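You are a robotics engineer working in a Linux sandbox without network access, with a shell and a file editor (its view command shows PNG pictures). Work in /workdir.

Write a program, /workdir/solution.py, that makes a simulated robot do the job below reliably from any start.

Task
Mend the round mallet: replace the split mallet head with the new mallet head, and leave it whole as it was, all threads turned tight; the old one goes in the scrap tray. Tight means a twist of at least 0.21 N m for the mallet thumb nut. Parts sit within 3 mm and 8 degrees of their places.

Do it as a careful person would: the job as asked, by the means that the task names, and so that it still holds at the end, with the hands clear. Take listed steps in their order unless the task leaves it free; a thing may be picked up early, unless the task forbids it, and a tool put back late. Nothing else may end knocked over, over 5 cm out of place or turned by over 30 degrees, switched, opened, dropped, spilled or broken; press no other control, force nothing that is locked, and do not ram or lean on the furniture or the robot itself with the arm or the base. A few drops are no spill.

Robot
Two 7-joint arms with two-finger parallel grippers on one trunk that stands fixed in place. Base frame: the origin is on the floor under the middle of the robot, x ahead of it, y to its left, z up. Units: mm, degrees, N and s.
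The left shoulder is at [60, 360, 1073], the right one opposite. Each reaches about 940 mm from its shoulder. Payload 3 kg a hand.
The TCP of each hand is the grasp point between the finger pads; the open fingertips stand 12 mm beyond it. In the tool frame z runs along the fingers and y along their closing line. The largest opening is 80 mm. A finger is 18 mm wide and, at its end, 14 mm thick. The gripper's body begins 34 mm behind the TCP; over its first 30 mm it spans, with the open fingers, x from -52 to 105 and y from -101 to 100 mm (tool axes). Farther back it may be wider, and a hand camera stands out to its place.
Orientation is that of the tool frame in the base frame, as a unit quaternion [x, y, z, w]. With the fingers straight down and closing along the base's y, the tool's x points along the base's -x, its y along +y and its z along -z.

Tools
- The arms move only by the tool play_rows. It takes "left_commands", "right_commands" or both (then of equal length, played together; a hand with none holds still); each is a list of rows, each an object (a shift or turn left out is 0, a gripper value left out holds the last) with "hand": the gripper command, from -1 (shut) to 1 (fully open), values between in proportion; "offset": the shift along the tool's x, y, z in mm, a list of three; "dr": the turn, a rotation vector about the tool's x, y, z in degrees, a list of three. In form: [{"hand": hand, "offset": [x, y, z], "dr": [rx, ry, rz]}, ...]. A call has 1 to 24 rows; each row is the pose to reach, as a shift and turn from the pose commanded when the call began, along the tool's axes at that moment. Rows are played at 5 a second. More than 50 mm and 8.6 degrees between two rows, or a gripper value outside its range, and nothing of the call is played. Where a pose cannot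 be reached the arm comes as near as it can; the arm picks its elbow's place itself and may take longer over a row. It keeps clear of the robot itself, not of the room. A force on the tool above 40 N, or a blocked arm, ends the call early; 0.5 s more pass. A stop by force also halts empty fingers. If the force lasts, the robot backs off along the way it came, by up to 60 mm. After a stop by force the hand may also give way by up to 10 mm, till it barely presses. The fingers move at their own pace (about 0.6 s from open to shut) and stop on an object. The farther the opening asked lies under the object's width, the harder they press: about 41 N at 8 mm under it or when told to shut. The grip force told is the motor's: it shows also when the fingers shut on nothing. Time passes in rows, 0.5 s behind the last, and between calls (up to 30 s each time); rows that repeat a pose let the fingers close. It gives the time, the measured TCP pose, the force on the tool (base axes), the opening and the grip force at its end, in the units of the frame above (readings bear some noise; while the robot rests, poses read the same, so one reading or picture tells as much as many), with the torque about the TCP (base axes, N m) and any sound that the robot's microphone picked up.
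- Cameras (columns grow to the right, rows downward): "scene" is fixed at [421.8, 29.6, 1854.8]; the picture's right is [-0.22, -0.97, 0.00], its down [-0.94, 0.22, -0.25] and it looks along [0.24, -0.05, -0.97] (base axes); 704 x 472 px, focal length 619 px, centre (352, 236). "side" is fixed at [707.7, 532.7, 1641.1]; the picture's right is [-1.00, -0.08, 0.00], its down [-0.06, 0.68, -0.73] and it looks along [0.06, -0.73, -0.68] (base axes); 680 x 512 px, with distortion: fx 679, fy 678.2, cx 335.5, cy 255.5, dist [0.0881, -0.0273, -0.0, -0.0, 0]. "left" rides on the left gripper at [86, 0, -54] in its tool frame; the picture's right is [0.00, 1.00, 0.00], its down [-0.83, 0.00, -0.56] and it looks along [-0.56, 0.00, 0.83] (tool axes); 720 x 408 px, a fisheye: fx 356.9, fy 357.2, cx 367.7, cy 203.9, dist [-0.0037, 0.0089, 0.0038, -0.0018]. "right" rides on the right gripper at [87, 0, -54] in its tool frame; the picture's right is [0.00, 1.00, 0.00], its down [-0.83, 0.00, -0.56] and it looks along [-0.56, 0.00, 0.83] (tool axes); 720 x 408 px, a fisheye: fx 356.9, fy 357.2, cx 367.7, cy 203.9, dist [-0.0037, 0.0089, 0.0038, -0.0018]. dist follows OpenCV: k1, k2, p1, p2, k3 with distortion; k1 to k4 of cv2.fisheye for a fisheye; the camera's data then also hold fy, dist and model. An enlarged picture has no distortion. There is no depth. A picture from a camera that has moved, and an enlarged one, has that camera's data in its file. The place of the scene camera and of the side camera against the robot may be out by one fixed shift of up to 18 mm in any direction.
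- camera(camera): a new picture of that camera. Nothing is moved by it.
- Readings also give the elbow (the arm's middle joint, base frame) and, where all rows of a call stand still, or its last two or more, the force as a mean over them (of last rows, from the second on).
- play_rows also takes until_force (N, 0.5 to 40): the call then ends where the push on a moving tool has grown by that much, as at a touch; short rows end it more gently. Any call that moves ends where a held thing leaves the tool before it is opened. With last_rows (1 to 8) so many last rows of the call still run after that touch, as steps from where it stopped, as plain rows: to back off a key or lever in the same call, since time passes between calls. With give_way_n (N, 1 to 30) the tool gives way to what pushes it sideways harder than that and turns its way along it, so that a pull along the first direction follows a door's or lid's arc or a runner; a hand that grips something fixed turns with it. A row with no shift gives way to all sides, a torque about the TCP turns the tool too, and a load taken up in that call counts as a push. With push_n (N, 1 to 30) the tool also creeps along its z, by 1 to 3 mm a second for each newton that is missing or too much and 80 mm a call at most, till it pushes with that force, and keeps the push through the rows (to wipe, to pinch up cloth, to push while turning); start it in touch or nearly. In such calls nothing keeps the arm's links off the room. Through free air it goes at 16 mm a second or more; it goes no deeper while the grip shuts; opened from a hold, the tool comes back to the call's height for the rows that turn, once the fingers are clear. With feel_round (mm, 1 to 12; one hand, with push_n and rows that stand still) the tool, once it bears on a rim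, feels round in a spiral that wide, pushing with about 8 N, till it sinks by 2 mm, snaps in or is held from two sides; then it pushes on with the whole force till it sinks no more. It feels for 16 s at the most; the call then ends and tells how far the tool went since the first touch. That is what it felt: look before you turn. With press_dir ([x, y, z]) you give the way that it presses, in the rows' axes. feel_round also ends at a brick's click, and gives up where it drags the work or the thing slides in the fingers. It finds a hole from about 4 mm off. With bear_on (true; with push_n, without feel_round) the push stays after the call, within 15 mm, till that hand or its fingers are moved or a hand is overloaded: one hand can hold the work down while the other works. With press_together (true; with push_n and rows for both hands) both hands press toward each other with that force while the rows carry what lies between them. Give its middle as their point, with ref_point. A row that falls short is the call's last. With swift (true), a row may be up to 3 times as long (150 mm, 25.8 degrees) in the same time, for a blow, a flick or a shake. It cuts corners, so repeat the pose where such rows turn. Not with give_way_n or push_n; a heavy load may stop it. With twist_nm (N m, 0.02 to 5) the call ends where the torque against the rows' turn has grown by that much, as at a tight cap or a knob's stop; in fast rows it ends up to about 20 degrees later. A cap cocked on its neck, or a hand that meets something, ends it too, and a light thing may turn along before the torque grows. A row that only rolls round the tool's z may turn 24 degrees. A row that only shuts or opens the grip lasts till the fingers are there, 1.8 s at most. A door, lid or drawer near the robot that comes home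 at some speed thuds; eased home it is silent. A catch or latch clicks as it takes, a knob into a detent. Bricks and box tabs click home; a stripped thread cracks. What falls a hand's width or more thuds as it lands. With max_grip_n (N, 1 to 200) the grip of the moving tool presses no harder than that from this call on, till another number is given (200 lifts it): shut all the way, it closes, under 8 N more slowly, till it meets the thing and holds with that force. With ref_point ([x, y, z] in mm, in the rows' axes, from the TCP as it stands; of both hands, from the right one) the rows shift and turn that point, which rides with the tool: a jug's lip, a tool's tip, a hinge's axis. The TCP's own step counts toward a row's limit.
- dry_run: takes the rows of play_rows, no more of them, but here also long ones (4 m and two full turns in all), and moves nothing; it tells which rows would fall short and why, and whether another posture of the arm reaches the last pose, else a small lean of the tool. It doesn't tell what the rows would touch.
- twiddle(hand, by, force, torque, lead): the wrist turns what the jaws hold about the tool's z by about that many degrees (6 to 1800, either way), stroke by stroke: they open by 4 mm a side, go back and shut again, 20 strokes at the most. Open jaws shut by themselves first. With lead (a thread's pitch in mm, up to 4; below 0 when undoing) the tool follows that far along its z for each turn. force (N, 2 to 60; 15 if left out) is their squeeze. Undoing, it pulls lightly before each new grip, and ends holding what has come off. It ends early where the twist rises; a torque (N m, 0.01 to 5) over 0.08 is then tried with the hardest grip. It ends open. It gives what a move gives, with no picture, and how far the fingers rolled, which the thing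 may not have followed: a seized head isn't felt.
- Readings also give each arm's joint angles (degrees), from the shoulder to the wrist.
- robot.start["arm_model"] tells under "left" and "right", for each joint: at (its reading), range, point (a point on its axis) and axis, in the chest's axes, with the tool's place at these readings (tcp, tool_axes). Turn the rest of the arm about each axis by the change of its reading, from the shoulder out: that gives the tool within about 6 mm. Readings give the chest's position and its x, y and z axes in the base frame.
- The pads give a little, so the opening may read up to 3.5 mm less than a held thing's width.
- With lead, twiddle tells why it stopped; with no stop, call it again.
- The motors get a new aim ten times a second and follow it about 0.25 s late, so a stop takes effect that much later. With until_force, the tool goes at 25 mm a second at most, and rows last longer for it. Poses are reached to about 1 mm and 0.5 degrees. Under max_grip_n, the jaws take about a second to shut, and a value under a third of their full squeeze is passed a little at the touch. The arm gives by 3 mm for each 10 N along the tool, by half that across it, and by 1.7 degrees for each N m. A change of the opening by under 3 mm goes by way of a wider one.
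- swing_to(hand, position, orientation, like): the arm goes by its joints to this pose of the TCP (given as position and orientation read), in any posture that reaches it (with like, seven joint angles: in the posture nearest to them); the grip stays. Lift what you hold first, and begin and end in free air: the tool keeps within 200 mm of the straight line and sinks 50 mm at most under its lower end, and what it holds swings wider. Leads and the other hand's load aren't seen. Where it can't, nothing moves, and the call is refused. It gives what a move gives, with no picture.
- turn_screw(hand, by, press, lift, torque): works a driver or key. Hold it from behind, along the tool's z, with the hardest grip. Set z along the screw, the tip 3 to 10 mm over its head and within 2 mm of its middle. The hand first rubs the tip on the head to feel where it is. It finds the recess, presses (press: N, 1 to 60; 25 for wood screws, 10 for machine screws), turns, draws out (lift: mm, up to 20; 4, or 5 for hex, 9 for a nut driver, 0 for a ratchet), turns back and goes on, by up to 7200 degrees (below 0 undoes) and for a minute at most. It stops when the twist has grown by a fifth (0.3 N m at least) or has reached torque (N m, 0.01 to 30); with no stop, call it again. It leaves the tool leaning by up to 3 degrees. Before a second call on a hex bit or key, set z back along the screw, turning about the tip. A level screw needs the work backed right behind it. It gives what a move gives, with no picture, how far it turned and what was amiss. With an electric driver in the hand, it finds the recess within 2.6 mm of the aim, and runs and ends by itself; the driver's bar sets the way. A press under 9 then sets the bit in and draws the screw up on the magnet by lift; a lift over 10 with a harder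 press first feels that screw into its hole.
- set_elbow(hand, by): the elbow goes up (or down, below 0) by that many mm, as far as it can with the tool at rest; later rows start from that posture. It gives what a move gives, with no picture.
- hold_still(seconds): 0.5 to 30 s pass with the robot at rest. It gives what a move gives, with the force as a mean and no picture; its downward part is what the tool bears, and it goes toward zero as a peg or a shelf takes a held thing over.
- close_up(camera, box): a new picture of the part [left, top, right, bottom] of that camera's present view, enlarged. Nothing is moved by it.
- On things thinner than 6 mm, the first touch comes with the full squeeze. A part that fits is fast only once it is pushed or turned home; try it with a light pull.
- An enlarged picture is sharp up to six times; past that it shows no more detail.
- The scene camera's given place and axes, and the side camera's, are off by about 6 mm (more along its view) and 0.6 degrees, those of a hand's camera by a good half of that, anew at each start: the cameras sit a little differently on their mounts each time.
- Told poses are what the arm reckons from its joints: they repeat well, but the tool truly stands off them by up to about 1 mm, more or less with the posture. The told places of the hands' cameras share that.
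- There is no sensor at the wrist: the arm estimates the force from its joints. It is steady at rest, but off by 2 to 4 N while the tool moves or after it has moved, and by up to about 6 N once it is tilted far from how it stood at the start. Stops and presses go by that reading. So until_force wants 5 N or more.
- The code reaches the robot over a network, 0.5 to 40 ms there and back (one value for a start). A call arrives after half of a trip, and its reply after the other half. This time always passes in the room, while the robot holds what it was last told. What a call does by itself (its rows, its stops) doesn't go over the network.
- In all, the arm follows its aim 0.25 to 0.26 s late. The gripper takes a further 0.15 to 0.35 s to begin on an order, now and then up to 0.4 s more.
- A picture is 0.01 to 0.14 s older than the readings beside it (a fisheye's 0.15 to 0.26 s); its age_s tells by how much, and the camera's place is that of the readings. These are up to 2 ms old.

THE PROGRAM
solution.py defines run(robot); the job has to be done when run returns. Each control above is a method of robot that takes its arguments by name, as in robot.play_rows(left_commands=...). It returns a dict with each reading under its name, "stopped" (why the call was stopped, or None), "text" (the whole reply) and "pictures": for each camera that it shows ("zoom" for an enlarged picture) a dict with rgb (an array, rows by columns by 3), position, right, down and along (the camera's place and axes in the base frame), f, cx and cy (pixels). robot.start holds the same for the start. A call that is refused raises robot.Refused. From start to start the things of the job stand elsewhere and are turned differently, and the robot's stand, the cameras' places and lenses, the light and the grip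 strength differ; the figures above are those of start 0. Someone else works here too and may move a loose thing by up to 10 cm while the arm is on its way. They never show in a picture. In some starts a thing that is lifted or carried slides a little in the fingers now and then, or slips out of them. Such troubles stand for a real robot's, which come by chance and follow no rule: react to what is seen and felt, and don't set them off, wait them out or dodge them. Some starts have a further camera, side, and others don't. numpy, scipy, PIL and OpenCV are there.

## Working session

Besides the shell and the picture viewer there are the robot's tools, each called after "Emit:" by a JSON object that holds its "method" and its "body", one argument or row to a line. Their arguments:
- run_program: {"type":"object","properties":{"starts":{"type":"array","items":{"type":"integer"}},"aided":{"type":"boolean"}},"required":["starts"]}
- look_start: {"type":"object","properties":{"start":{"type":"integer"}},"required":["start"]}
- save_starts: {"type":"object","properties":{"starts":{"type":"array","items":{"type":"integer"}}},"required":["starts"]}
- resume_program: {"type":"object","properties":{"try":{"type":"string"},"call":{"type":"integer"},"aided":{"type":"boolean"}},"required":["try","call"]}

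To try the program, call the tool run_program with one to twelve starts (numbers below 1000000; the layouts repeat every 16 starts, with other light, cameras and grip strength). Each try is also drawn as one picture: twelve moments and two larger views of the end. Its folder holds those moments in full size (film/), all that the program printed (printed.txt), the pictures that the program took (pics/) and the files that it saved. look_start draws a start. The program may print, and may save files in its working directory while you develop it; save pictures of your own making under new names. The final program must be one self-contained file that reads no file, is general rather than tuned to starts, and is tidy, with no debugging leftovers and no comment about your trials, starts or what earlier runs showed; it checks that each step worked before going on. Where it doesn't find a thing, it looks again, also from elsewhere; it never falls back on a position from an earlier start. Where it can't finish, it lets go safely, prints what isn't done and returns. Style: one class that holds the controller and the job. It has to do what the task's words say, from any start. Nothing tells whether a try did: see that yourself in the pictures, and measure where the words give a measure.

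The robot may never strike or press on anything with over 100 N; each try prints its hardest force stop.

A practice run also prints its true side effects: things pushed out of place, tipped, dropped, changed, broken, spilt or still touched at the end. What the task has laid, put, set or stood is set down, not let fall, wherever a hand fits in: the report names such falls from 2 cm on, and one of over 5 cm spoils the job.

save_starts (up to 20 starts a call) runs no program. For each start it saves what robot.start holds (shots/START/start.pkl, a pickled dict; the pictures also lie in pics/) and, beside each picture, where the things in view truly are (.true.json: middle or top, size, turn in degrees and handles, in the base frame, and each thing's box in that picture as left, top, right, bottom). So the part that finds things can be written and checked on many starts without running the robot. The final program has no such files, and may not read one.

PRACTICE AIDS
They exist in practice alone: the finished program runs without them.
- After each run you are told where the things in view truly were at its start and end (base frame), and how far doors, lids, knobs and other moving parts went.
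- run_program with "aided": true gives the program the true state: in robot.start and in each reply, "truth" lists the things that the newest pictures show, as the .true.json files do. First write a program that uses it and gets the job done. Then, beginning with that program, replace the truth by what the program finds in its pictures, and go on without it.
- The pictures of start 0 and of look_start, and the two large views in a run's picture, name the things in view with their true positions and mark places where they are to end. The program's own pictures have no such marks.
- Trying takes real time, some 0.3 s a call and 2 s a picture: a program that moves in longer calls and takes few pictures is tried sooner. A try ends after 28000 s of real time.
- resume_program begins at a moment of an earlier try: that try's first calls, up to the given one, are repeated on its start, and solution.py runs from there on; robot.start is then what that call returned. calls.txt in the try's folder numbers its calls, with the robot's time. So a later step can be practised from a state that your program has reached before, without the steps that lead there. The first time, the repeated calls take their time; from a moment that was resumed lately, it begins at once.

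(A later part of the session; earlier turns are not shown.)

```bash
cd /workdir; ls; ls dev runs; wc -l dev/*.py; cat dev/base.py; cat dev/vis.py
```

```text
dev
pics
runs
shots
solution.py
start0
dev:
arm.py
base.py
cam.py
data.py
m_left0.png
m_left1.png
m_right0.png
m_right1.png
m_scene0.png
m_scene1.png
m_side0.png
m_side1.png
mont.py
o.png
psheet.py
sheet.py
t1.py
t2.py
t3.py
t4.py
top.py
vis.py
x1.py
x2.py
x3.py
x4.py
x5.py

runs:
002_start0
003_start0
004_start0
005_start0
005_start16
006_start0
006_start2
006_start3
006_start4
006_start5
006_start6
006_start7
006_start8
   38 dev/arm.py
   70 dev/base.py
   15 dev/cam.py
    6 dev/data.py
   18 dev/mont.py
   12 dev/psheet.py
   12 dev/sheet.py
   23 dev/t1.py
   62 dev/t2.py
   17 dev/t3.py
   29 dev/t4.py
   12 dev/top.py
  124 dev/vis.py
   15 dev/x1.py
   15 dev/x2.py
   11 dev/x3.py
   58 dev/x4.py
   38 dev/x5.py
  575 total
import numpy as np, cv2, pickle
from scipy.spatial.transform import Rotation as Rot

DOWN = Rot.from_quat([0, 1, 0, 0]).as_matrix()
def down(yaw=0.0, pitch=0.0):
    return Rot.from_euler('z', yaw, degrees=True).as_matrix() @ DOWN @ Rot.from_euler('y', pitch, degrees=True).as_matrix()

class B:
    def __init__(s, robot):
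        s.r = robot; s.last = robot.start; s.n = 0
    def take(s, rep):
        if 'left_position' in rep: s.last = rep
        return rep
    def pose(s, h):
        return np.array(s.last[h + '_position'], float), Rot.from_quat(s.last[h + '_orientation']).as_matrix()
    def move(s, h, p=None, R=None, grip=None, step=40, turn=8, hold=0, **kw):
        while True:
            p0, R0 = s.pose(h)
            p1 = p0 if p is None else np.array(p, float)
            R1 = R0 if R is None else R
            d = R0.T @ (p1 - p0); w = Rot.from_matrix(R0.T @ R1).as_rotvec(degrees=True)
            n = max(1, int(np.ceil(max(np.linalg.norm(d) / step, np.linalg.norm(w) / turn))))
            rows = [dict(offset=(d * k / n).tolist(), dr=(w * k / n).tolist()) for k in range(1, min(n, 24) + 1)]
            rows += [dict(rows[-1])] * min(hold, 24 - len(rows))
            if grip is not None:
                for r in rows: r['hand'] = grip / 40 - 1
            rep = s.take(s.r.play_rows(**{h + '_commands': rows}, **kw))
            if rep['stopped']: print('STOP', rep['stopped'])
            if n <= 24 or rep['stopped']: return rep
    def grip(s, h, w, **kw):
        return s.take(s.r.play_rows(**{h + '_commands': [dict(hand=w / 40 - 1)]}, **kw))
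    def show(s, tag, h):
        l = s.last
        print(tag, l['time_s'], l[h + '_position'], l[h + '_orientation'], 'F', l[h + '_force'], 'T', l[h + '_torque'], 'w', l[h + '_gripper_width'], l[h + '_finger_force'], 'q', l[h + '_joint angles'], l['stopped'])
    def save(s, name, rep):
        pickle.dump({k: v for k, v in rep.items()}, open(name + '.pkl', 'wb'))
    def go(s, h, p=None, R=None, tol=0.25, **kw):
        rep = s.move(h, p, R, hold=1, **kw)
        for i in range(3):
            if rep['stopped'] or np.linalg.norm(s.pose(h)[0] - p) < tol: break
            rep = s.move(h, p, R, hold=1)
        return rep
    def truth(s, *names):
        rep = s.r.camera(camera='side')
        for t in rep.get('truth', []):
            if any(n in t['name'] for n in names): print('   TRUE', t['name'], t.get('centre'), t.get('yaw'), t.get('tilt'), t.get('foot_top_z'))
        return rep
    def short(s, rep):
        print('   TEXT', ' | '.join(l for l in rep['text'].split('\n') if not l.startswith(('left_', 'right_', 'chest', 'time_s'))), {k: v for k, v in rep.items() if not k.startswith(('left_', 'right_', 'chest', 'time_s', 'text', 'truth', 'pictures'))})
    def snap(s, tag, h, box=(220,130,515,408), cam=None):
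        cam = cam or h
        rep = s.r.close_up(camera=cam, box=list(box)) if box else s.r.camera(camera=cam)
        pic = rep['pictures']['zoom' if box else cam]
        s.n += 1
        pickle.dump(dict(tag=tag, cam=cam, pic=pic, pose=s.pose(h), width=s.last[h+'_gripper_width'], truth=rep.get('truth'), q={a: s.last[a+'_joint angles'] for a in ('left','right')}), open('s%03d_%s.pkl' % (s.n, tag), 'wb'))
        for t in rep.get('truth') or []:
            if t['name'] in s.watch: print('   TRUE', t['name'], t.get('centre'), t.get('yaw'), t.get('tilt'))
    watch = ()
    def roll(s, h, deg, grip=None, **kw):
        n = int(np.ceil(abs(deg) / 24))
        rows = [dict(dr=[0, 0, deg * k / n]) for k in range(1, n + 1)]
        if grip is not None: rows = [dict(hand=grip / 40 - 1)] + rows
        return s.take(s.r.play_rows(**{h + '_commands': rows}, **kw))
    def yaw(s, h):
        R = s.pose(h)[1]; return np.degrees(np.arctan2(-R[1, 0], -R[0, 0]))
    def face(s, h, yaw):
        d = (yaw - s.yaw(h) + 180) % 360 - 180
        q = s.last[h + '_joint angles'][6]; sg = -1 if h == 'right' else 1
        d = min((d - 360, d, d + 360), key=lambda x: abs(q + sg * x + 45))
        if abs(d) > 1: s.roll(h, -d)
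import numpy as np, cv2
from scipy.spatial.transform import Rotation

UP = np.array([0.0, 0.0, 1.0])
PROFILES = {
    "nut": [(4.3, 0), (15, 0), (15, 13), (14, 14), (4.3, 14)],
    "washer": [(4.4, 0), (21, 0), (21, 8), (17, 12), (4.4, 12)],
    "hoop": [(22.5, 0), (28.5, 0), (28.5, 12.3), (27.3, 13.5), (22.5, 13.5)],
    "head": [(8.5, 0), (25, 0), (28.5, 8), (28.5, 56), (26.5, 58), (22, 58), (22, 70.5), (20.5, 72), (8.5, 72)],
    "handle": [(0, -6), (18, -6), (18, 0), (8, 0), (8, 62), (6.5, 64), (4, 64), (4, 97.8), (2.8, 99), (0, 99)],
}
SEATS = {"handle": 0.0, "head": 0.0, "hoop": 58.0, "washer": 72.0, "nut": 84.0}

def project(pic, points):
    c = (np.asarray(points, float) - pic["position"]) @ np.array([pic["right"], pic["down"], pic["along"]]).T
    if pic.get("model") == "fisheye":
        r = np.hypot(c[..., 0], c[..., 1]) + 1e-9
        t = np.arctan2(r, c[..., 2])
        s = t * np.polyval([*pic["dist"][::-1], 1], t * t) / r
    else:
        s = 1 / np.maximum(c[..., 2], 1.0)
        if pic.get("model"):
            k = pic["dist"]
            s = s * np.polyval([k[4], k[1], k[0], 1], np.minimum((c[..., 0] ** 2 + c[..., 1] ** 2) * s * s, 1.0))
    return np.stack([pic["cx"] + pic["f"] * c[..., 0] * s, pic["cy"] + pic.get("fy", pic["f"]) * c[..., 1] * s], -1)

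def sample(image, uv):
    flat = uv.reshape(-1, 2).astype(np.float32)
    pad = -len(flat) % 1024
    grid = np.pad(flat, ((0, pad), (0, 0))).reshape(-1, 1024, 2)
    out = cv2.remap(image, grid, None, cv2.INTER_LINEAR, borderMode=cv2.BORDER_REPLICATE)
    return out.reshape(-1, *image.shape[2:])[:len(flat)].reshape(*uv.shape[:-1], *image.shape[2:])

def frame(axis):
    axis = np.asarray(axis, float) / np.linalg.norm(axis)
    a = np.cross([0.0, 1.0, 0.0] if abs(axis[1]) < 0.9 else [1.0, 0.0, 0.0], axis)
    a /= np.linalg.norm(a)
    return np.array([a, np.cross(axis, a), axis]).T

def solid(*parts):
    return [np.array(PROFILES[n], float) + [0, z] for n, z in parts]

def stack(*names):
    return solid(*[(n, SEATS[n]) for n in names])

def outline(shape, eye, per=5, arc=4.0):
    """local frame"""
    pts, tans, ids = [], [], []
    rho, az = np.hypot(eye[0], eye[1]), np.arctan2(eye[1], eye[0])
    u = (np.arange(per) + 0.5) / per
    for si, prof in enumerate(shape):
        for vi, ((r, z), (r2, z2)) in enumerate(zip(prof, np.roll(prof, -1, 0))):
            if r > 0:
                n = max(10, int(2 * np.pi * r / arc))
                a = az + 2 * np.pi * (np.arange(n)[:, None] + u) / n
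                pts.append(np.stack([r * np.cos(a), r * np.sin(a), z + 0 * a], -1))
                tans.append(np.stack([-np.sin(a), np.cos(a), 0 * a], -1))
                ids += [(si, vi, 0)] * n
            if z2 - z > 3:
                c = (r + (r2 - r) / (z2 - z) * (eye[2] - z)) / max(rho, 1e-6)
                if abs(c) < 1:
                    n = max(1, int((z2 - z) / arc))
                    s = (np.arange(n)[:, None] + u) / n
                    for a in (az + np.arccos(c), az - np.arccos(c)):
                        p, q = np.array([r * np.cos(a), r * np.sin(a), z]), np.array([r2 * np.cos(a), r2 * np.sin(a), z2])
                        pts.append(p + s[..., None] * (q - p))
                        tans.append(np.broadcast_to((q - p) / np.linalg.norm(q - p), (n, per, 3)))
                        ids += [(si, vi, 1)] * n
    pts, tans, ids = np.concatenate(pts), np.concatenate(tans), np.array(ids)
    body = np.zeros((600, 160), np.uint8)
    for prof in shape:
        cv2.fillPoly(body, [np.round((prof + [0, 20]) * 4).astype(np.int32)], 1)
    body = cv2.erode(body, np.ones((3, 3), np.uint8))
    ends = pts[:, [0, -1]]
    ray = eye - ends
    ray /= np.linalg.norm(ray, axis=-1, keepdims=True)
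    q = ends[:, :, None] + ray[:, :, None] * np.r_[np.arange(0.3, 6, 0.4), np.arange(6, 110, 2.0)][:, None]
    ri = np.minimum(np.hypot(q[..., 0], q[..., 1]) * 4 + 0.5, 159).astype(int)
    zi = np.clip((q[..., 2] + 20) * 4 + 0.5, 0, 599).astype(int)
    seen = ~body[zi, ri].any(axis=(1, 2))
    return pts[seen], tans[seen], ids[seen]

def behind_fingers(pic, pts):
    if "tool" not in pic:
        return np.zeros(pts.shape[:-1], bool)
    p, R, w = pic["tool"]
    a, e = (pts - p) @ R, (pic["position"] - p) @ R
    q = a[..., None, :] + (e - a)[..., None, :] * np.linspace(0, 0.6, 40)[:, None]
    y = np.abs(q[..., 1]) - w / 2
    return ((np.abs(q[..., 0]) < 11) & (q[..., 2] < 13) & (q[..., 2] > -50) & (y > -1.5) & (y < 28)).any(-1)

def edges(pic, shape, pos, axis):
    F = frame(axis)
    pts, tans, ids = outline(shape, (pic["position"] - pos) @ F)
    pts, tans = pos + pts @ F.T, tans @ F.T
    uv = project(pic, pts)
    h, w = pic["rgb"].shape[:2]
    ok = ((uv > 3) & (uv < [w - 4, h - 4])).all(axis=(1, 2)) & ~behind_fingers(pic, pts[:, [0, -1]]).any(1)
    pts, tans, ids, uv = pts[ok], tans[ok], ids[ok], uv[ok]
    t = project(pic, pts + 0.1 * tans) - uv
    t /= np.linalg.norm(t, axis=-1, keepdims=True) + 1e-12
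    return pts, uv, np.stack([t[..., 1], -t[..., 0]], -1), ids

def tone(pic):
    if "tone" not in pic:
        pic["tone"] = np.log(cv2.GaussianBlur(pic["rgb"].astype(np.float32), (0, 0), 0.8) + 20)
    return pic["tone"]

def scale(pic, pos):
    d = pos - pic["position"]
    side = np.cross(d, pic["down"])
    return float(np.linalg.norm(project(pic, pos + side / np.linalg.norm(side)) - project(pic, pos)))

def strength(pic, uv, normal, reach, step):
    off = np.arange(-reach - 1, reach + 2) * step
    prof = sample(tone(pic), uv[:, :, None] + normal[:, :, None] * off[:, None]).mean(1)
    return np.linalg.norm(prof[:, 2:] - prof[:, :-2], axis=-1)

def draw(pic, shape, pos, axis, im=None, col=(0,255,0), k=1):
    pts, uv, n, ids = edges(pic, shape, pos, axis)
    if im is None: im = cv2.resize(pic["rgb"][:, :, ::-1], None, fx=k, fy=k, interpolation=cv2.INTER_CUBIC)
    for p in uv[:, 2]:
        cv2.circle(im, tuple(np.round(((p + .5) * k - .5) * 16).astype(int)), 16, col, -1, cv2.LINE_AA, 4)
    return im
```

```bash
cd /workdir; cat dev/arm.py; cat dev/t1.py; cat dev/t2.py; cat dev/data.py; cat dev/t4.py; cat dev/cam.py
```

```text
import numpy as np
from scipy.spatial.transform import Rotation

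def link_frames(model, q):
    """Rotation and shift of each link for joint angles q, from the model's own posture."""
    turns = Rotation.from_rotvec(model["axis"] * np.radians(q - model["at"])[:, None]).as_matrix()
    R, t, out = np.eye(3), np.zeros(3), []
    for turn, point in zip(turns, model["point"]):
        t = t + R @ (point - turn @ point)
        R = R @ turn
        out.append((R, t))
    return out

def build(start, hand):
    m = start["arm_model"][hand]
    chest, axes = np.array(start["chest position"]), np.array(start["chest axes"])
    model = {"at": np.array(m["at"]), "range": np.array(m["range"]), "point": chest + np.array(m["point"]) @ axes,
             "axis": np.array(m["axis"]) @ axes, "tcp": chest + np.array(m["tcp"]) @ axes, "tool": (np.array(m["tool_axes"]) @ axes).T}
    model["axis"] /= np.linalg.norm(model["axis"], axis=1, keepdims=True)
    model["tool"] = Rotation.from_matrix(model["tool"]).as_matrix()
    elbow, wrist = model["point"][3], model["point"][4]
    back = model["axis"][4] * np.sign(model["axis"][4] @ (elbow - wrist))
    inner = model["axis"][5] * np.sign(-model["axis"][5][1] * wrist[1])
    z = model["tool"][:, 2]
    balls = [(4, wrist + b * back + i * inner, r) for b, i, r in
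             [(384, 0, 65), (320, 0, 60), (260, 5, 58), (200, 40, 48), (150, 72, 36), (100, 85, 36), (50, 88, 42), (0, 85, 50)]]
    balls += [(5, wrist + i * inner, 56) for i in (-12, 25)]
    balls += [(5, model["tcp"] - d * z, 54) for d in (245, 205, 170)]
    balls += [(5, (model["tcp"] - 207 * z + wrist) / 2, 56), (6, model["tcp"] - 128 * z, 52)]
    model["balls"] = balls
    return model

def balls(model, q):
    F = link_frames(model, q)
    return np.array([[*(F[k][0] @ p + F[k][1]), r] for k, p, r in model["balls"]])

def fk(model,q):
    R,t=link_frames(model,q)[6]; return R@model['tcp']+t, R@model['tool']
import sys; sys.path.insert(0,'dev')
from vis import *; from data import get
from scipy.optimize import minimize
def score(p,shape,pos,axis=UP,step=1.5):
    pts,uv,n,ids=edges(p,shape,pos,axis); return pts
def crude(p,shape,pos,free=3):
    pos=np.array(pos,float)
    for step,rng,g in((3,4,.5),(2,1.5,.25),(1.2,.6,.1)):
        pts,uv,n,ids=edges(p,shape,pos,UP); K=40
        E=strength(p,uv,n,K,step); E=E/(E+0.15)
        J=np.stack([((project(p,pts[:,2]+d)-uv[:,2])*n[:,2]).sum(-1) for d in np.eye(3)],-1)/step
        a=np.arange(-rng,rng+.01,g); D=np.stack(np.meshgrid(a,a,a),-1).reshape(-1,3)
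        o=np.clip(np.round(D@J.T+K).astype(int),0,2*K); s=E[np.arange(len(E)),o].mean(1); pos=pos+D[s.argmax()]
    return pos,s.max()
if __name__=='__main__':
  run='005_start16'; ims=[]
  M=[615,-80,966]
  for pat,shape,pos in [('s009',solid(('nut',0)),[615,-80,1091]),('s016',solid(('washer',0)),[614,-80,1092]),('s021',solid(('hoop',0)),[615,-80,1085]),('s040',solid(('head',0)),[644,53,850]),('s035',stack('handle'),M),('s001',stack('handle','head','hoop','washer','nut'),M)]:
    p=get(run,pat); q,s=crude(p,shape,pos); print(pat,q.round(2),round(s,3))
    im=draw(p,shape,q,UP,k=2); uv=edges(p,shape,q,UP)[1].reshape(-1,2)*2
    c=(uv.min(0)+uv.max(0))/2; r=(uv.max(0)-uv.min(0)).max()/2+15
    ims.append(cv2.warpAffine(im,np.array([[320/r,0,320-c[0]*320/r],[0,320/r,320-c[1]*320/r]]),(640,640),flags=cv2.INTER_AREA))
  cv2.imwrite('dev/o.png',np.vstack([np.hstack(ims[:3]),np.hstack(ims[3:])]))
import sys; sys.path.insert(0,'dev')
import vis
from vis import *; from data import get; from t1 import crude
from scipy.optimize import least_squares
P0=dict(nh=4.3,nk=14.8,nz0=2.2,nzc=13,nt=14, wh=4.4,wzc=8.5,wt=16.9,wz0=.3, hi=22.5,hzc=12.3,ht=27.3,hH=13.5,hz0=.3,
 eh=8.5,eb=25,ezb=1,ez1=50,ezc=56.7,es=27.2,ez=58,en=22,ezn=70.5,et=20.6, tr=8,tz1=59.5,tr2=5.5,tz2=63,sr=4,sz=97.8,st=2.8)
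def setp(p):
    g=type('g',(),p)
    vis.PROFILES.update(nut=[(g.nh,g.nz0),(g.nk,g.nz0),(g.nk,g.nzc),(g.nt,14),(g.nh,14)],
     washer=[(g.wh,g.wz0),(21,g.wz0),(21,g.wzc),(g.wt,12),(g.wh,12)],
     hoop=[(g.hi,g.hz0),(28.5,g.hz0),(28.5,g.hzc),(g.ht,g.hH),(g.hi,g.hH)],
     head=[(g.eh,g.ezb),(g.eb,g.ezb),(28.5,g.ez1),(28.5,g.ezc),(g.es,g.ez),(g.en,g.ez),(g.en,g.ezn),(g.et,72),(g.eh,72)],
     handle=[(0,-6),(18,-6),(18,0),(g.tr,0),(g.tr,g.tz1),(g.tr2,g.tz2),(g.sr,g.tz2),(g.sr,g.sz),(g.st,99),(0,99)])
setp(P0)
M=[615,-80,966]; S=lambda *n:[(a,SEATS[a]) for a in n]
obs=[]
for run in ['005_start16','005_start0']:
  L=[('s009',[('nut',0)],[615,-80,1091]),('s011',[('nut',0)],[575,-235,850]),('s012',[('nut',0)],[575,-235,850]),('s016',[('washer',0)],[614,-80,1091]),('s017',[('washer',0)],[590,215,850]),
    ('s039',[('head',0)],[644,53,850]),('s040',[('head',0)],[644,53,850]),('s041',[('head',0)],[644,53,850]),('s035',S('handle'),M),('s013',S('handle','head','hoop','washer'),M),('s019',S('handle','head','hoop'),M),('s020',S('handle','head','hoop'),M)]+[(k,S('handle','head','hoop','washer','nut'),M) for k in('s001','s003','s004','s005')]
  if run=='005_start16': L+=[('s021',[('hoop',0)],[615,-80,1085]),('s022',[('hoop',0)],[665,214,850]),('s026',S('handle','head'),M),('s025',[('head',0)],None),('s025',[('hoop',0)],None)]
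  else: L+=[('s036',S('handle'),M),('s037',[('head',0)],[644,53,850])]
  for pat,parts,pos in L:
    if pos is None: continue
    p=get(run,pat)
    if p['cam']=='side':
        best=max((crude(p,solid(*parts),np.array(pos)+[a,0,b]) for a in(-16,-8,0,8,16) for b in(-24,-16,-8,0,8,16,24)),key=lambda t:t[1]); q,s=best
    else: q,s=crude(p,solid(*parts),pos)
    obs.append([run+pat,p,parts,q])
keys=list(P0); x=np.array([P0[k] for k in keys],float)
for it in range(7):
    setp(dict(zip(keys,x))); rows=[];rhs=[];W=[]
    for i,(nm,p,parts,q) in enumerate(obs):
        sh=solid(*parts); pts,uv,n,ids=edges(p,sh,q,UP); sc=scale(p,q+[0,0,sh[-1][:,1].max()]); K=max(3,int(sc*(1.0 if it<3 else .55)))
        E=strength(p,uv,n,K,1); j=E[:,1:-1].argmax(1)+1; a=np.arange(len(E)); l,c,r=E[a,j-1],E[a,j],E[a,j+1]
        good=(c>=l)&(c>=r); d=j-K+np.clip(.5*(l-r)/(l-2*c+r-1e-9),-.5,.5); w=good*c/(c+.15)/(1+(d/sc/.4)**2)
        c0=pts[:,2]; jac=lambda D:((project(p,c0+D*.01)-uv[:,2])*n[:,2]).sum(-1)/.01
        A=np.zeros((len(E),len(keys)+3*len(obs)))
        for k in range(3): A[:,len(keys)+3*i+k]=jac(np.eye(3)[k])
        rad=(c0-q)*[1,1,0]; rad/=np.linalg.norm(rad,axis=1,keepdims=True); jr,jz=jac(rad),jac(UP)
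        for k in range(len(keys)):
            x2=x.copy(); x2[k]+=1; setp(dict(zip(keys,x2))); sh2=solid(*parts)
            dv=np.zeros((len(E),2))
            for m,(si,vi,kind) in enumerate(ids):
                D=sh2[si]-sh[si]
                if kind==0: dv[m]=D[vi]
                else:
                    t=(c0[m,2]-q[2]-sh[si][vi,1])/(sh[si][vi+1,1]-sh[si][vi,1]); dv[m]=D[vi]*(1-t)+D[vi+1]*t
            A[:,k]=dv[:,0]*jr+dv[:,1]*jz
        setp(dict(zip(keys,x))); rows.append(A*np.sqrt(w)[:,None]/sc); rhs.append(d*np.sqrt(w)/sc)
    A=np.vstack(rows+[np.eye(rows[0].shape[1])*.15]); b=np.concatenate(rhs+[np.zeros(rows[0].shape[1])]); dx=np.linalg.lstsq(A,b,rcond=None)[0]
    x+=dx[:len(keys)]
    for i,o in enumerate(obs): o[3]=o[3]+dx[len(keys)+3*i:][:3]
print({k:round(float(v),2) for k,v in zip(keys,x)})
setp(dict(zip(keys,x)))
print(' '.join(f'{o[0][4:]}{o[3].round(1).tolist()}' for o in obs))
ims=[]
for i in (0,6,7,8,-2,-1):
    nm,p,parts,q=obs[i]; shape=solid(*parts)
    im=draw(p,shape,q,UP,k=2); uv=edges(p,shape,q,UP)[1].reshape(-1,2)*2
    c=(uv.min(0)+uv.max(0))/2; r=(uv.max(0)-uv.min(0)).max()/2*1.15+15
    ims.append(cv2.warpAffine(im,np.array([[290/r,0,290-c[0]*290/r],[0,290/r,290-c[1]*290/r]]),(580,580),flags=cv2.INTER_AREA))
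cv2.imwrite('dev/o.png',np.vstack([np.hstack(ims[:3]),np.hstack(ims[3:])]))
import pickle,glob,numpy as np
def get(run,pat):
    f=sorted(glob.glob(f'/workdir/runs/{run}/{pat}*.pkl'))[0]; d=pickle.load(open(f,'rb')); p=d['pic']
    if d['cam'] in('left','right'): p['tool']=(*d['pose'],d['width'])
    p['true']={t['name']:t for t in d['truth'] or []}; p['cam']=d['cam']; p['q']=d['q']
    return p
import sys; sys.path.insert(0,'dev')
from vis import *; from data import get; import pickle,glob,json,collections
def feat(rgb):
    L=np.log(np.asarray(rgb,np.float32)+4); return np.stack([L[...,0]-L[...,1],L[...,1]-L[...,2],L[...,1]],-1)
D=collections.defaultdict(list)
for d in sorted(glob.glob('shots/*'),key=lambda s:int(s[6:])):
    st=pickle.load(open(d+'/start.pkl','rb'))
    for cam,p in st['pictures'].items():
        T={t['name']:t for t in json.load(open(f'{d}/pics/000_{cam}.true.json'))['things']}
        if 'mallet thumb nut' not in T: continue
        M=np.array(T['mallet thumb nut']['centre'])
        g=np.stack(np.meshgrid(np.arange(560,860,10),np.arange(-150,400,10),[850]),-1).reshape(-1,3); uv=project(p,g); h,w=p['rgb'].shape[:2]
        uv=uv[((uv>0)&(uv<[w,h])).all(1)]; F=feat(cv2.GaussianBlur(p['rgb'],(0,0),.7)); ref=np.median(sample(F,uv),0); D['ref '+cam].append(ref)
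        def at(name,P,off=0):
            uv=project(p,P)+off
            if ((uv>0)&(uv<[w,h])).all(): D[name].append(np.median(sample(F,uv),0)-ref)
        ring=lambda c,r,z:np.array([[c[0]+r*np.cos(a),c[1]+r*np.sin(a),z] for a in np.arange(0,6.2,.3)])
        def off(t):
            b=t['box']; c=t['centre']; r=t['size'][0]/2; uv=project(p,np.vstack([ring(c,r,z) for z in t['foot_top_z']])); return np.array([b[0]+b[2],b[1]+b[3]])/2-(uv.min(0)+uv.max(0))/2
        if cam=='scene':
            o=off(T['mallet thumb nut']); at('nut',ring(M,9,1064),o); at('hoop',ring(M,25,1037),o); at('washer',ring(M,18.5,1048),o)
        if 'new mallet head' in T: t=T['new mallet head']; at('head '+('scene' if cam=='scene' else 'other'),ring(t['centre'],15,922),off(t))
        if 'mallet scrap' in T and cam=='scene': at('tray',ring(T['mallet scrap']['top'],20,854))
        if cam=='scene':
            at('blue top',ring(M+[100,-270,0],10,850)); at('card',ring(M+[340,60,0],40,900)); at('dust',ring(M+[90,255,0],15,850)); at('floor',ring(M+[-170,100,0],15,850))
np.set_printoptions(precision=2,suppress=True)
for k,v in D.items(): print(f'{k:12}',len(v),*np.percentile(v,[0,10,50,90,100],axis=0).T)
for run,pat,name,c,r,z in [(R,*x) for R in('005_start0','005_start16') for x in [('s011','nut',(575,-235),9,864),('s017','washer',(591,215),11,862),('s040','head',(644,53),15,922),('s034','old',(738,-103),15,926)]]:
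    p=get(run,pat); F=feat(p['rgb']); ref=np.median(F.reshape(-1,3),0); print(name,np.median(sample(F,project(p,np.array([[c[0]+r*np.cos(a),c[1]+r*np.sin(a),z] for a in np.arange(0,6.2,.3)]))),0)-ref,ref)
import numpy as np, cv2, json, pickle
def load(path):
    p=json.load(open(path.replace('.png','.json'))); p={k:(np.array(v) if isinstance(v,list) else v) for k,v in p.items()}
    p['rgb']=cv2.imread(path)[:,:,::-1].copy(); return p
def project(p,P):
    A=np.array([p['right'],p['down'],p['along']]); c=(np.asarray(P,float)-p['position'])@A.T
    z=c[...,2]; m=p.get('model')
    if m=='fisheye':
        r=np.hypot(c[...,0],c[...,1])+1e-9; t=np.arctan2(r,z); k=p['dist']
        s=t*(1+k[0]*t**2+k[1]*t**4+k[2]*t**6+k[3]*t**8)/r
    else:
        s=1/np.maximum(z,1e-3)
        if m:
            k=p['dist']; r2=(c[...,0]**2+c[...,1]**2)*s*s; s=s*(1+k[0]*r2+k[1]*r2**2+k[4]*r2**3)
    return np.stack([p['cx']+p['f']*c[...,0]*s,p['cy']+p.get('fy',p['f'])*c[...,1]*s],-1)
```

View /workdir/start0/pics/000_scene.png

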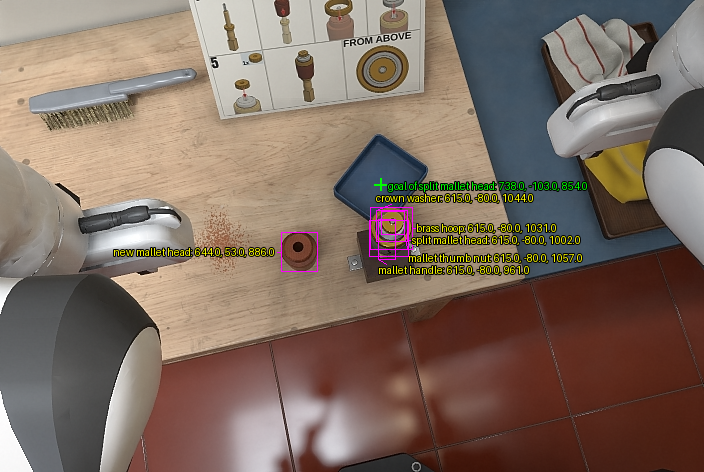

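```bash
cd /workdir; cat shots/0/pics/000_scene.true.json | head -c 3500; echo; sed -i "s/b=t\['box'\];/b=t.get('box')\n            if b is None: return np.array([9999.,9999])\n            b=b;/" dev/t4.py; python dev/t4.py; cat dev/x4.py dev/x5.py
```

```text
{"time_s": 0.0, "things": [{"name": "new mallet head", "centre": [644.0, 53.0, 886.0], "size": [57.0, 57.0, 72.0], "yaw": 139.0, "tilt": 0, "foot_top_z": [850.0, 922.0], "box": [281, 232, 317, 271]}, {"name": "brass hoop", "centre": [615.0, -80.0, 1031.0], "size": [57.0, 57.0, 14.0], "yaw": -90.0, "tilt": 0, "foot_top_z": [1024.0, 1037.0], "box": [370, 207, 412, 249]}, {"name": "crown washer", "centre": [615.0, -80.0, 1044.0], "size": [42.0, 42.0, 12.0], "yaw": -90.0, "tilt": 0, "foot_top_z": [1038.0, 1050.0], "box": [376, 210, 407, 241]}, {"name": "mallet thumb nut", "centre": [615.0, -80.0, 1057.0], "size": [30.0, 30.0, 14.0], "yaw": -90.0, "tilt": 0, "foot_top_z": [1050.0, 1064.0], "box": [381, 211, 404, 234]}, {"name": "split mallet head", "centre": [615.0, -80.0, 1002.0], "size": [57.0, 57.0, 72.0], "yaw": -90.0, "tilt": 0, "foot_top_z": [966.0, 1038.0], "box": [369, 220, 408, 256]}, {"name": "mallet scrap", "top": [738.0, -103.0, 854.0], "size": [104.0, 124.0], "yaw": -140.0}, {"name": "mallet handle", "centre": [615.0, -80.0, 961.0], "size": [36.0, 36.0, 207.0], "yaw": -90.0, "tilt": 0, "foot_top_z": [858.0, 1065.0], "box": [378, 219, 395, 259]}]}
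ref scene    36 [0.05 0.13 0.19 0.23 0.24] [0.08 0.16 0.23 0.28 0.31] [4.68 4.77 4.93 5.08 5.21]
nut          36 [-0.    0.06  0.09  0.13  0.18] [0.63 0.78 0.88 0.92 0.95] [-0.31 -0.22 -0.08  0.11  0.3 ]
hoop         36 [0.02 0.04 0.07 0.11 0.15] [0.48 0.53 0.62 0.69 0.78] [-0.48 -0.33 -0.19 -0.03  0.14]
washer       36 [-0.17 -0.1  -0.07 -0.04  0.03] [-0.18 -0.12 -0.06  0.04  0.16] [-0.51 -0.43 -0.32 -0.19 -0.09]
head scene   36 [0.27 0.35 0.41 0.45 0.48] [-0.02  0.07  0.14  0.19  0.27] [-0.83 -0.76 -0.68 -0.6  -0.54]
tray         36 [-0.48 -0.45 -0.4  -0.37 -0.32] [-0.48 -0.46 -0.43 -0.4  -0.32] [-0.64 -0.62 -0.52 -0.42 -0.38]
blue top     36 [-0.4  -0.34 -0.32 -0.15 -0.09] [-0.37 -0.34 -0.32 -0.19 -0.16] [-0.69 -0.52 -0.36  0.12  0.56]
card         36 [-0.16 -0.14 -0.12 -0.08 -0.05] [-0.16 -0.15 -0.13 -0.07 -0.02] [0.1  0.17 0.21 0.33 0.52]
dust         36 [-0.17 -0.13  0.11  0.15  0.16] [-0.2  -0.17  0.05  0.08  0.08] [-0.64 -0.21 -0.07  0.12  0.25]
floor        36 [-0.14 -0.09  0.28  0.53  0.59] [-0.24 -0.19 -0.1   0.07  0.18] [-1.36 -0.99 -0.71 -0.04  0.47]
ref right    36 [0.13 0.15 0.19 0.25 0.37] [0.17 0.18 0.23 0.3  0.34] [4.73 4.85 5.01 5.16 5.24]
head other   106 [-0.01  0.31  0.41  0.45  0.47] [-0.06  0.07  0.17  0.21  0.24] [-0.94 -0.84 -0.7  -0.53  0.09]
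ref left     36 [0.11 0.15 0.2  0.25 0.31] [0.15 0.2  0.22 0.27 0.36] [4.63 4.8  5.04 5.25 5.29]
ref side     36 [0.08 0.16 0.2  0.25 0.26] [0.14 0.19 0.23 0.29 0.31] [4.59 4.71 4.92 5.09 5.21]
nut [ 0.12  0.95 -0.15] [0.14 0.19 4.62]
washer [-0.14 -0.15 -0.04] [0.23 0.23 4.62]
head [ 0.43  0.23 -0.59] [0.22 0.23 4.3 ]
old [-0.04 -0.03 -0.34] [0.08 0.11 4.87]
nut [ 0.12  0.95 -0.09] [0.24 0.25 4.44]
washer [-0.15 -0.16 -0.03] [0.24 0.23 4.64]
head [ 0.37  0.13 -0.42] [0.23 0.22 4.29]
old [-0.    0.01 -0.45] [0.14 0.13 4.57]
def run(robot):
    b = B(robot); h='right'; M=np.array([615.,-80,0]); Z=lambda z:np.array([0,0,z])
    SB=[380,215,490,345]
    b.watch=('mallet thumb nut','mallet handle')
    b.go(h, M+Z(1110), down(0), grip=80); b.show('a',h)
    b.snap('stack',h); b.snap('stackfull',h,None)
    b.roll(h,90); b.show('a',h); b.move(h,hold=1); b.snap('stack',h)
    b.roll(h,-180); b.move(h,hold=1); b.show('a',h); b.snap('stack',h)
    b.roll(h,-90); b.move(h,hold=1); b.show('a',h); b.snap('stack',h)
    b.roll(h,255); b.show('a',h)
    R=b.pose(h)[1]
    b.go(h, M+Z(1064), down(b.yaw(h)), grip=42); b.show('down',h)
    b.grip(h,0); b.show('shut',h)
    b.move(h, M+Z(1068), hold=3); b.show('pull',h); b.snap('pull',h)
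    b.move(h, M+Z(1064), hold=1); b.show('back',h)
    for k in range(9):
        r=b.roll(h,-288,grip=0); b.show('turn',h); b.short(r)
        if k>=7:
            p=b.pose(h)[0]; b.move(h,p+Z(3),hold=3); b.show('pull',h); b.snap('pull',h)
            if k==8: break
            b.move(h,p)
        r=b.roll(h,288,grip=39); b.show('ret',h)
        b.move(h, M+Z(1065+k), down(b.yaw(h)))
    b.move(h, M+Z(1105), until_force=10); b.show('up',h)
    b.face(h,0); b.go(h,M+Z(1105),down(0)); b.snap('nutheld',h)
    A=np.array([575.,-235,0])
    b.move(h,A+Z(1105)); b.go(h,A+Z(875),down(0)); b.snap('nutheldlow',h)
    r=b.move(h,A+Z(855),until_force=6); b.show('setnut',h); b.short(r)
    b.grip(h,50); b.move(h,A+Z(905),hold=1); b.snap('nuttable',h); b.move(h,A+Z(960),hold=1); b.snap('nuttable',h); 
    b.move(h,A+Z(1120)); b.move(h,[560,-330,1200])
    h='left'; b.watch=('crown washer','mallet handle')
    b.go(h,M+Z(1105),down(0),grip=60); b.show('l',h); b.snap('washer',h); b.snap('washerside',h,SB,'side')
    b.go(h,M+Z(1052),down(0)); b.grip(h,0); b.show('shut',h); b.snap('washergrip',h)
    b.move(h,M+Z(1105),hold=1); b.show('up',h); b.snap('washerheld',h)
    W=np.array([590.,215,0]); H=np.array([665.,215,0])
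    b.move(h,W+Z(1105)); b.go(h,W+Z(875),down(0)); r=b.move(h,W+Z(855),until_force=6); b.show('setw',h); b.short(r)
    b.grip(h,60); b.move(h,W+Z(905),hold=1); b.snap('washertable',h); b.snap('hoopside',h,SB,'side')
    b.watch=('brass hoop','mallet handle')
    b.move(h,W+Z(1105)); b.go(h,M+Z(1095),down(0),grip=80); b.snap('hoop',h)
    b.go(h,M+Z(1039),down(0)); b.grip(h,0); b.show('shut',h); b.snap('hoopgrip',h)
    b.move(h,M+Z(1100),hold=1); b.show('up',h); b.snap('hoopheld',h)
    b.move(h,H+Z(1105)); b.go(h,H+Z(875),down(0)); r=b.move(h,H+Z(855),until_force=6); b.show('seth',h); b.short(r)
    b.grip(h,80); b.move(h,H+Z(905),hold=1); b.snap('hooptable',h); b.move(h,H+Z(1000),hold=1); b.snap('hooptable',h); b.snap('tablefull',h,None); b.snap('oldside',h,SB,'side')
    b.move(h,H+Z(1100))
    h='right'; b.watch=('split mallet head','mallet handle')
    b.go(h,M+Z(1095),down(0),grip=80); b.snap('old',h)
    b.go(h,M+Z(1034),down(0)); b.grip(h,0); b.show('shut',h); b.snap('oldgrip',h)
    b.move(h,M+Z(1060),hold=2); b.show('up',h); b.move(h,M+Z(1155),hold=2); b.show('up',h); b.snap('oldheld',h); b.snap('oldheldside',h,SB,'side')
    T=np.array([738.,-103,0])
    b.move(h,T+Z(1150)); b.go(h,T+Z(1000),down(0)); b.snap('scene',h,None,'scene');b.snap('side',h,None,'side')
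    b.go(h,T+Z(935),down(0));r=b.move(h,T+Z(910),until_force=6); b.show('setold',h); b.short(r);b.snap('scene',h,None,'scene');b.snap('side',h,None,'side')
    b.grip(h,75); b.move(h,T+Z(1000),hold=1); b.snap('oldtray',h); b.move(h,T+Z(1120)); b.go(h,M+Z(1105),down(0)); b.snap('bare',h)
    b.move(h,[560,-330,1200]); b.snap('bareside',h,[380,215,500,365],'side'); b.snap('newside',h,[370,400,450,490],'side'); b.snap('scene',h,None,'scene')
    h='left'; b.watch=('new mallet head','mallet handle')
    N=np.array([644.,53,0])
    b.move(h,N+Z(1100)); b.face(h,-90); b.go(h,N+Z(1000),down(-90)); b.snap('new',h); b.go(h,N+Z(950),down(-90)); b.snap('new',h)
    b.go(h,N+Z(910),down(-90)); b.grip(h,0); b.show('shut',h); b.snap('newgrip',h)
    b.move(h,N+Z(1145),hold=1); b.face(h,0); b.go(h,M+Z(1145),down(0)); b.show('over',h); b.snap('newheld',h); b.snap('newheldside',h,SB,'side')
def run(robot):
    b = B(robot); h='right'; Z=lambda z:np.array([0,0,z])
    T={t['name']:t for t in robot.start['truth']}
    M=np.array(T['mallet thumb nut']['centre'])*[1,1,0]
    v={644:0,745:1,663:2,556:3,579:4,786:5,681:6,686:7}[int(T['new mallet head']['centre'][0])]
    out=[]
    def rd(tag, n=0):
        if n: b.take(robot.hold_still(seconds=n))
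        t=robot.close_up(camera=h,box=[220,130,515,408]).get('truth') if tag[0]=='*' else None
        y=[ (x['name'][7:10],x['yaw'],x['centre'][2]) for x in t or [] if x['name'] in('mallet thumb nut','mallet handle')]
        l=b.last; extra=[x for x in l['text'].split('\n') if not x.startswith(('left','right_','chest','time_s','right joints'))]
        print(tag,l['time_s'],'yaw',round(b.yaw(h),1),'Tz',l[h+'_torque'][2],'Fz',l[h+'_force'][2],'g',l[h+'_finger_force'],y or '',[e[:110] for e in extra] or '')
    b.go(h, M+Z(1110), down(0), grip=80); b.snap('stack',h); b.snap('full',h,None)
    b.go(h, M+Z(1064), down(0), grip=42); b.grip(h,0); rd('*shut')
    b.roll(h,-100); rd('*undone')
    if v in (0,1):
        b.roll(h,85); rd('*near',1)
        for k in range(14 if v==0 else 30):
            b.roll(h,3 if v==0 else 5); rd('*s' if k%3==2 else 's',1 if v==0 else 0)
    elif v in (2,3,4):
        g={2:8,3:13,4:20}[v]
        b.grip(h,40); b.grip(h,0,max_grip_n=g); rd('*grip')
        b.roll(h,170); rd('*fast'); rd('w',2); rd('w',2)
        b.grip(h,40); b.roll(h,-60); b.grip(h,0,max_grip_n=200); rd('*regrip',1)
        r=b.take(robot.play_rows(right_commands=[dict(dr=[0,0,1.5*k]) for k in range(1,25)],twist_nm=0.3)); rd('*twist'); rd('w',2)
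    elif v==5:
        b.take(robot.twiddle(hand=h,by=360,lead=1.25,torque=0.3,force=15)); rd('*tw')
        b.grip(h,0); rd('*regrip',1)
        for k in range(6): b.roll(h,-3); rd('u',1)
    elif v==6:
        b.roll(h,170,twist_nm=0.15); rd('*fast'); rd('w',2)
        b.roll(h,-60); rd('*undone')
        r=b.take(robot.play_rows(right_commands=[dict(dr=[0,0,4*k]) for k in range(1,25)],twist_nm=0.15)); rd('*twist'); rd('w',2)
    else:
        b.roll(h,80); rd('*near',1)
        for tw in (.1,.1,.1,.1):
            r=b.take(robot.play_rows(right_commands=[dict(dr=[0,0,1.5*k]) for k in range(1,25)],twist_nm=tw)); rd('*twist'); rd('w',2)
    b.grip(h,60); b.move(h,M+Z(1110))
```

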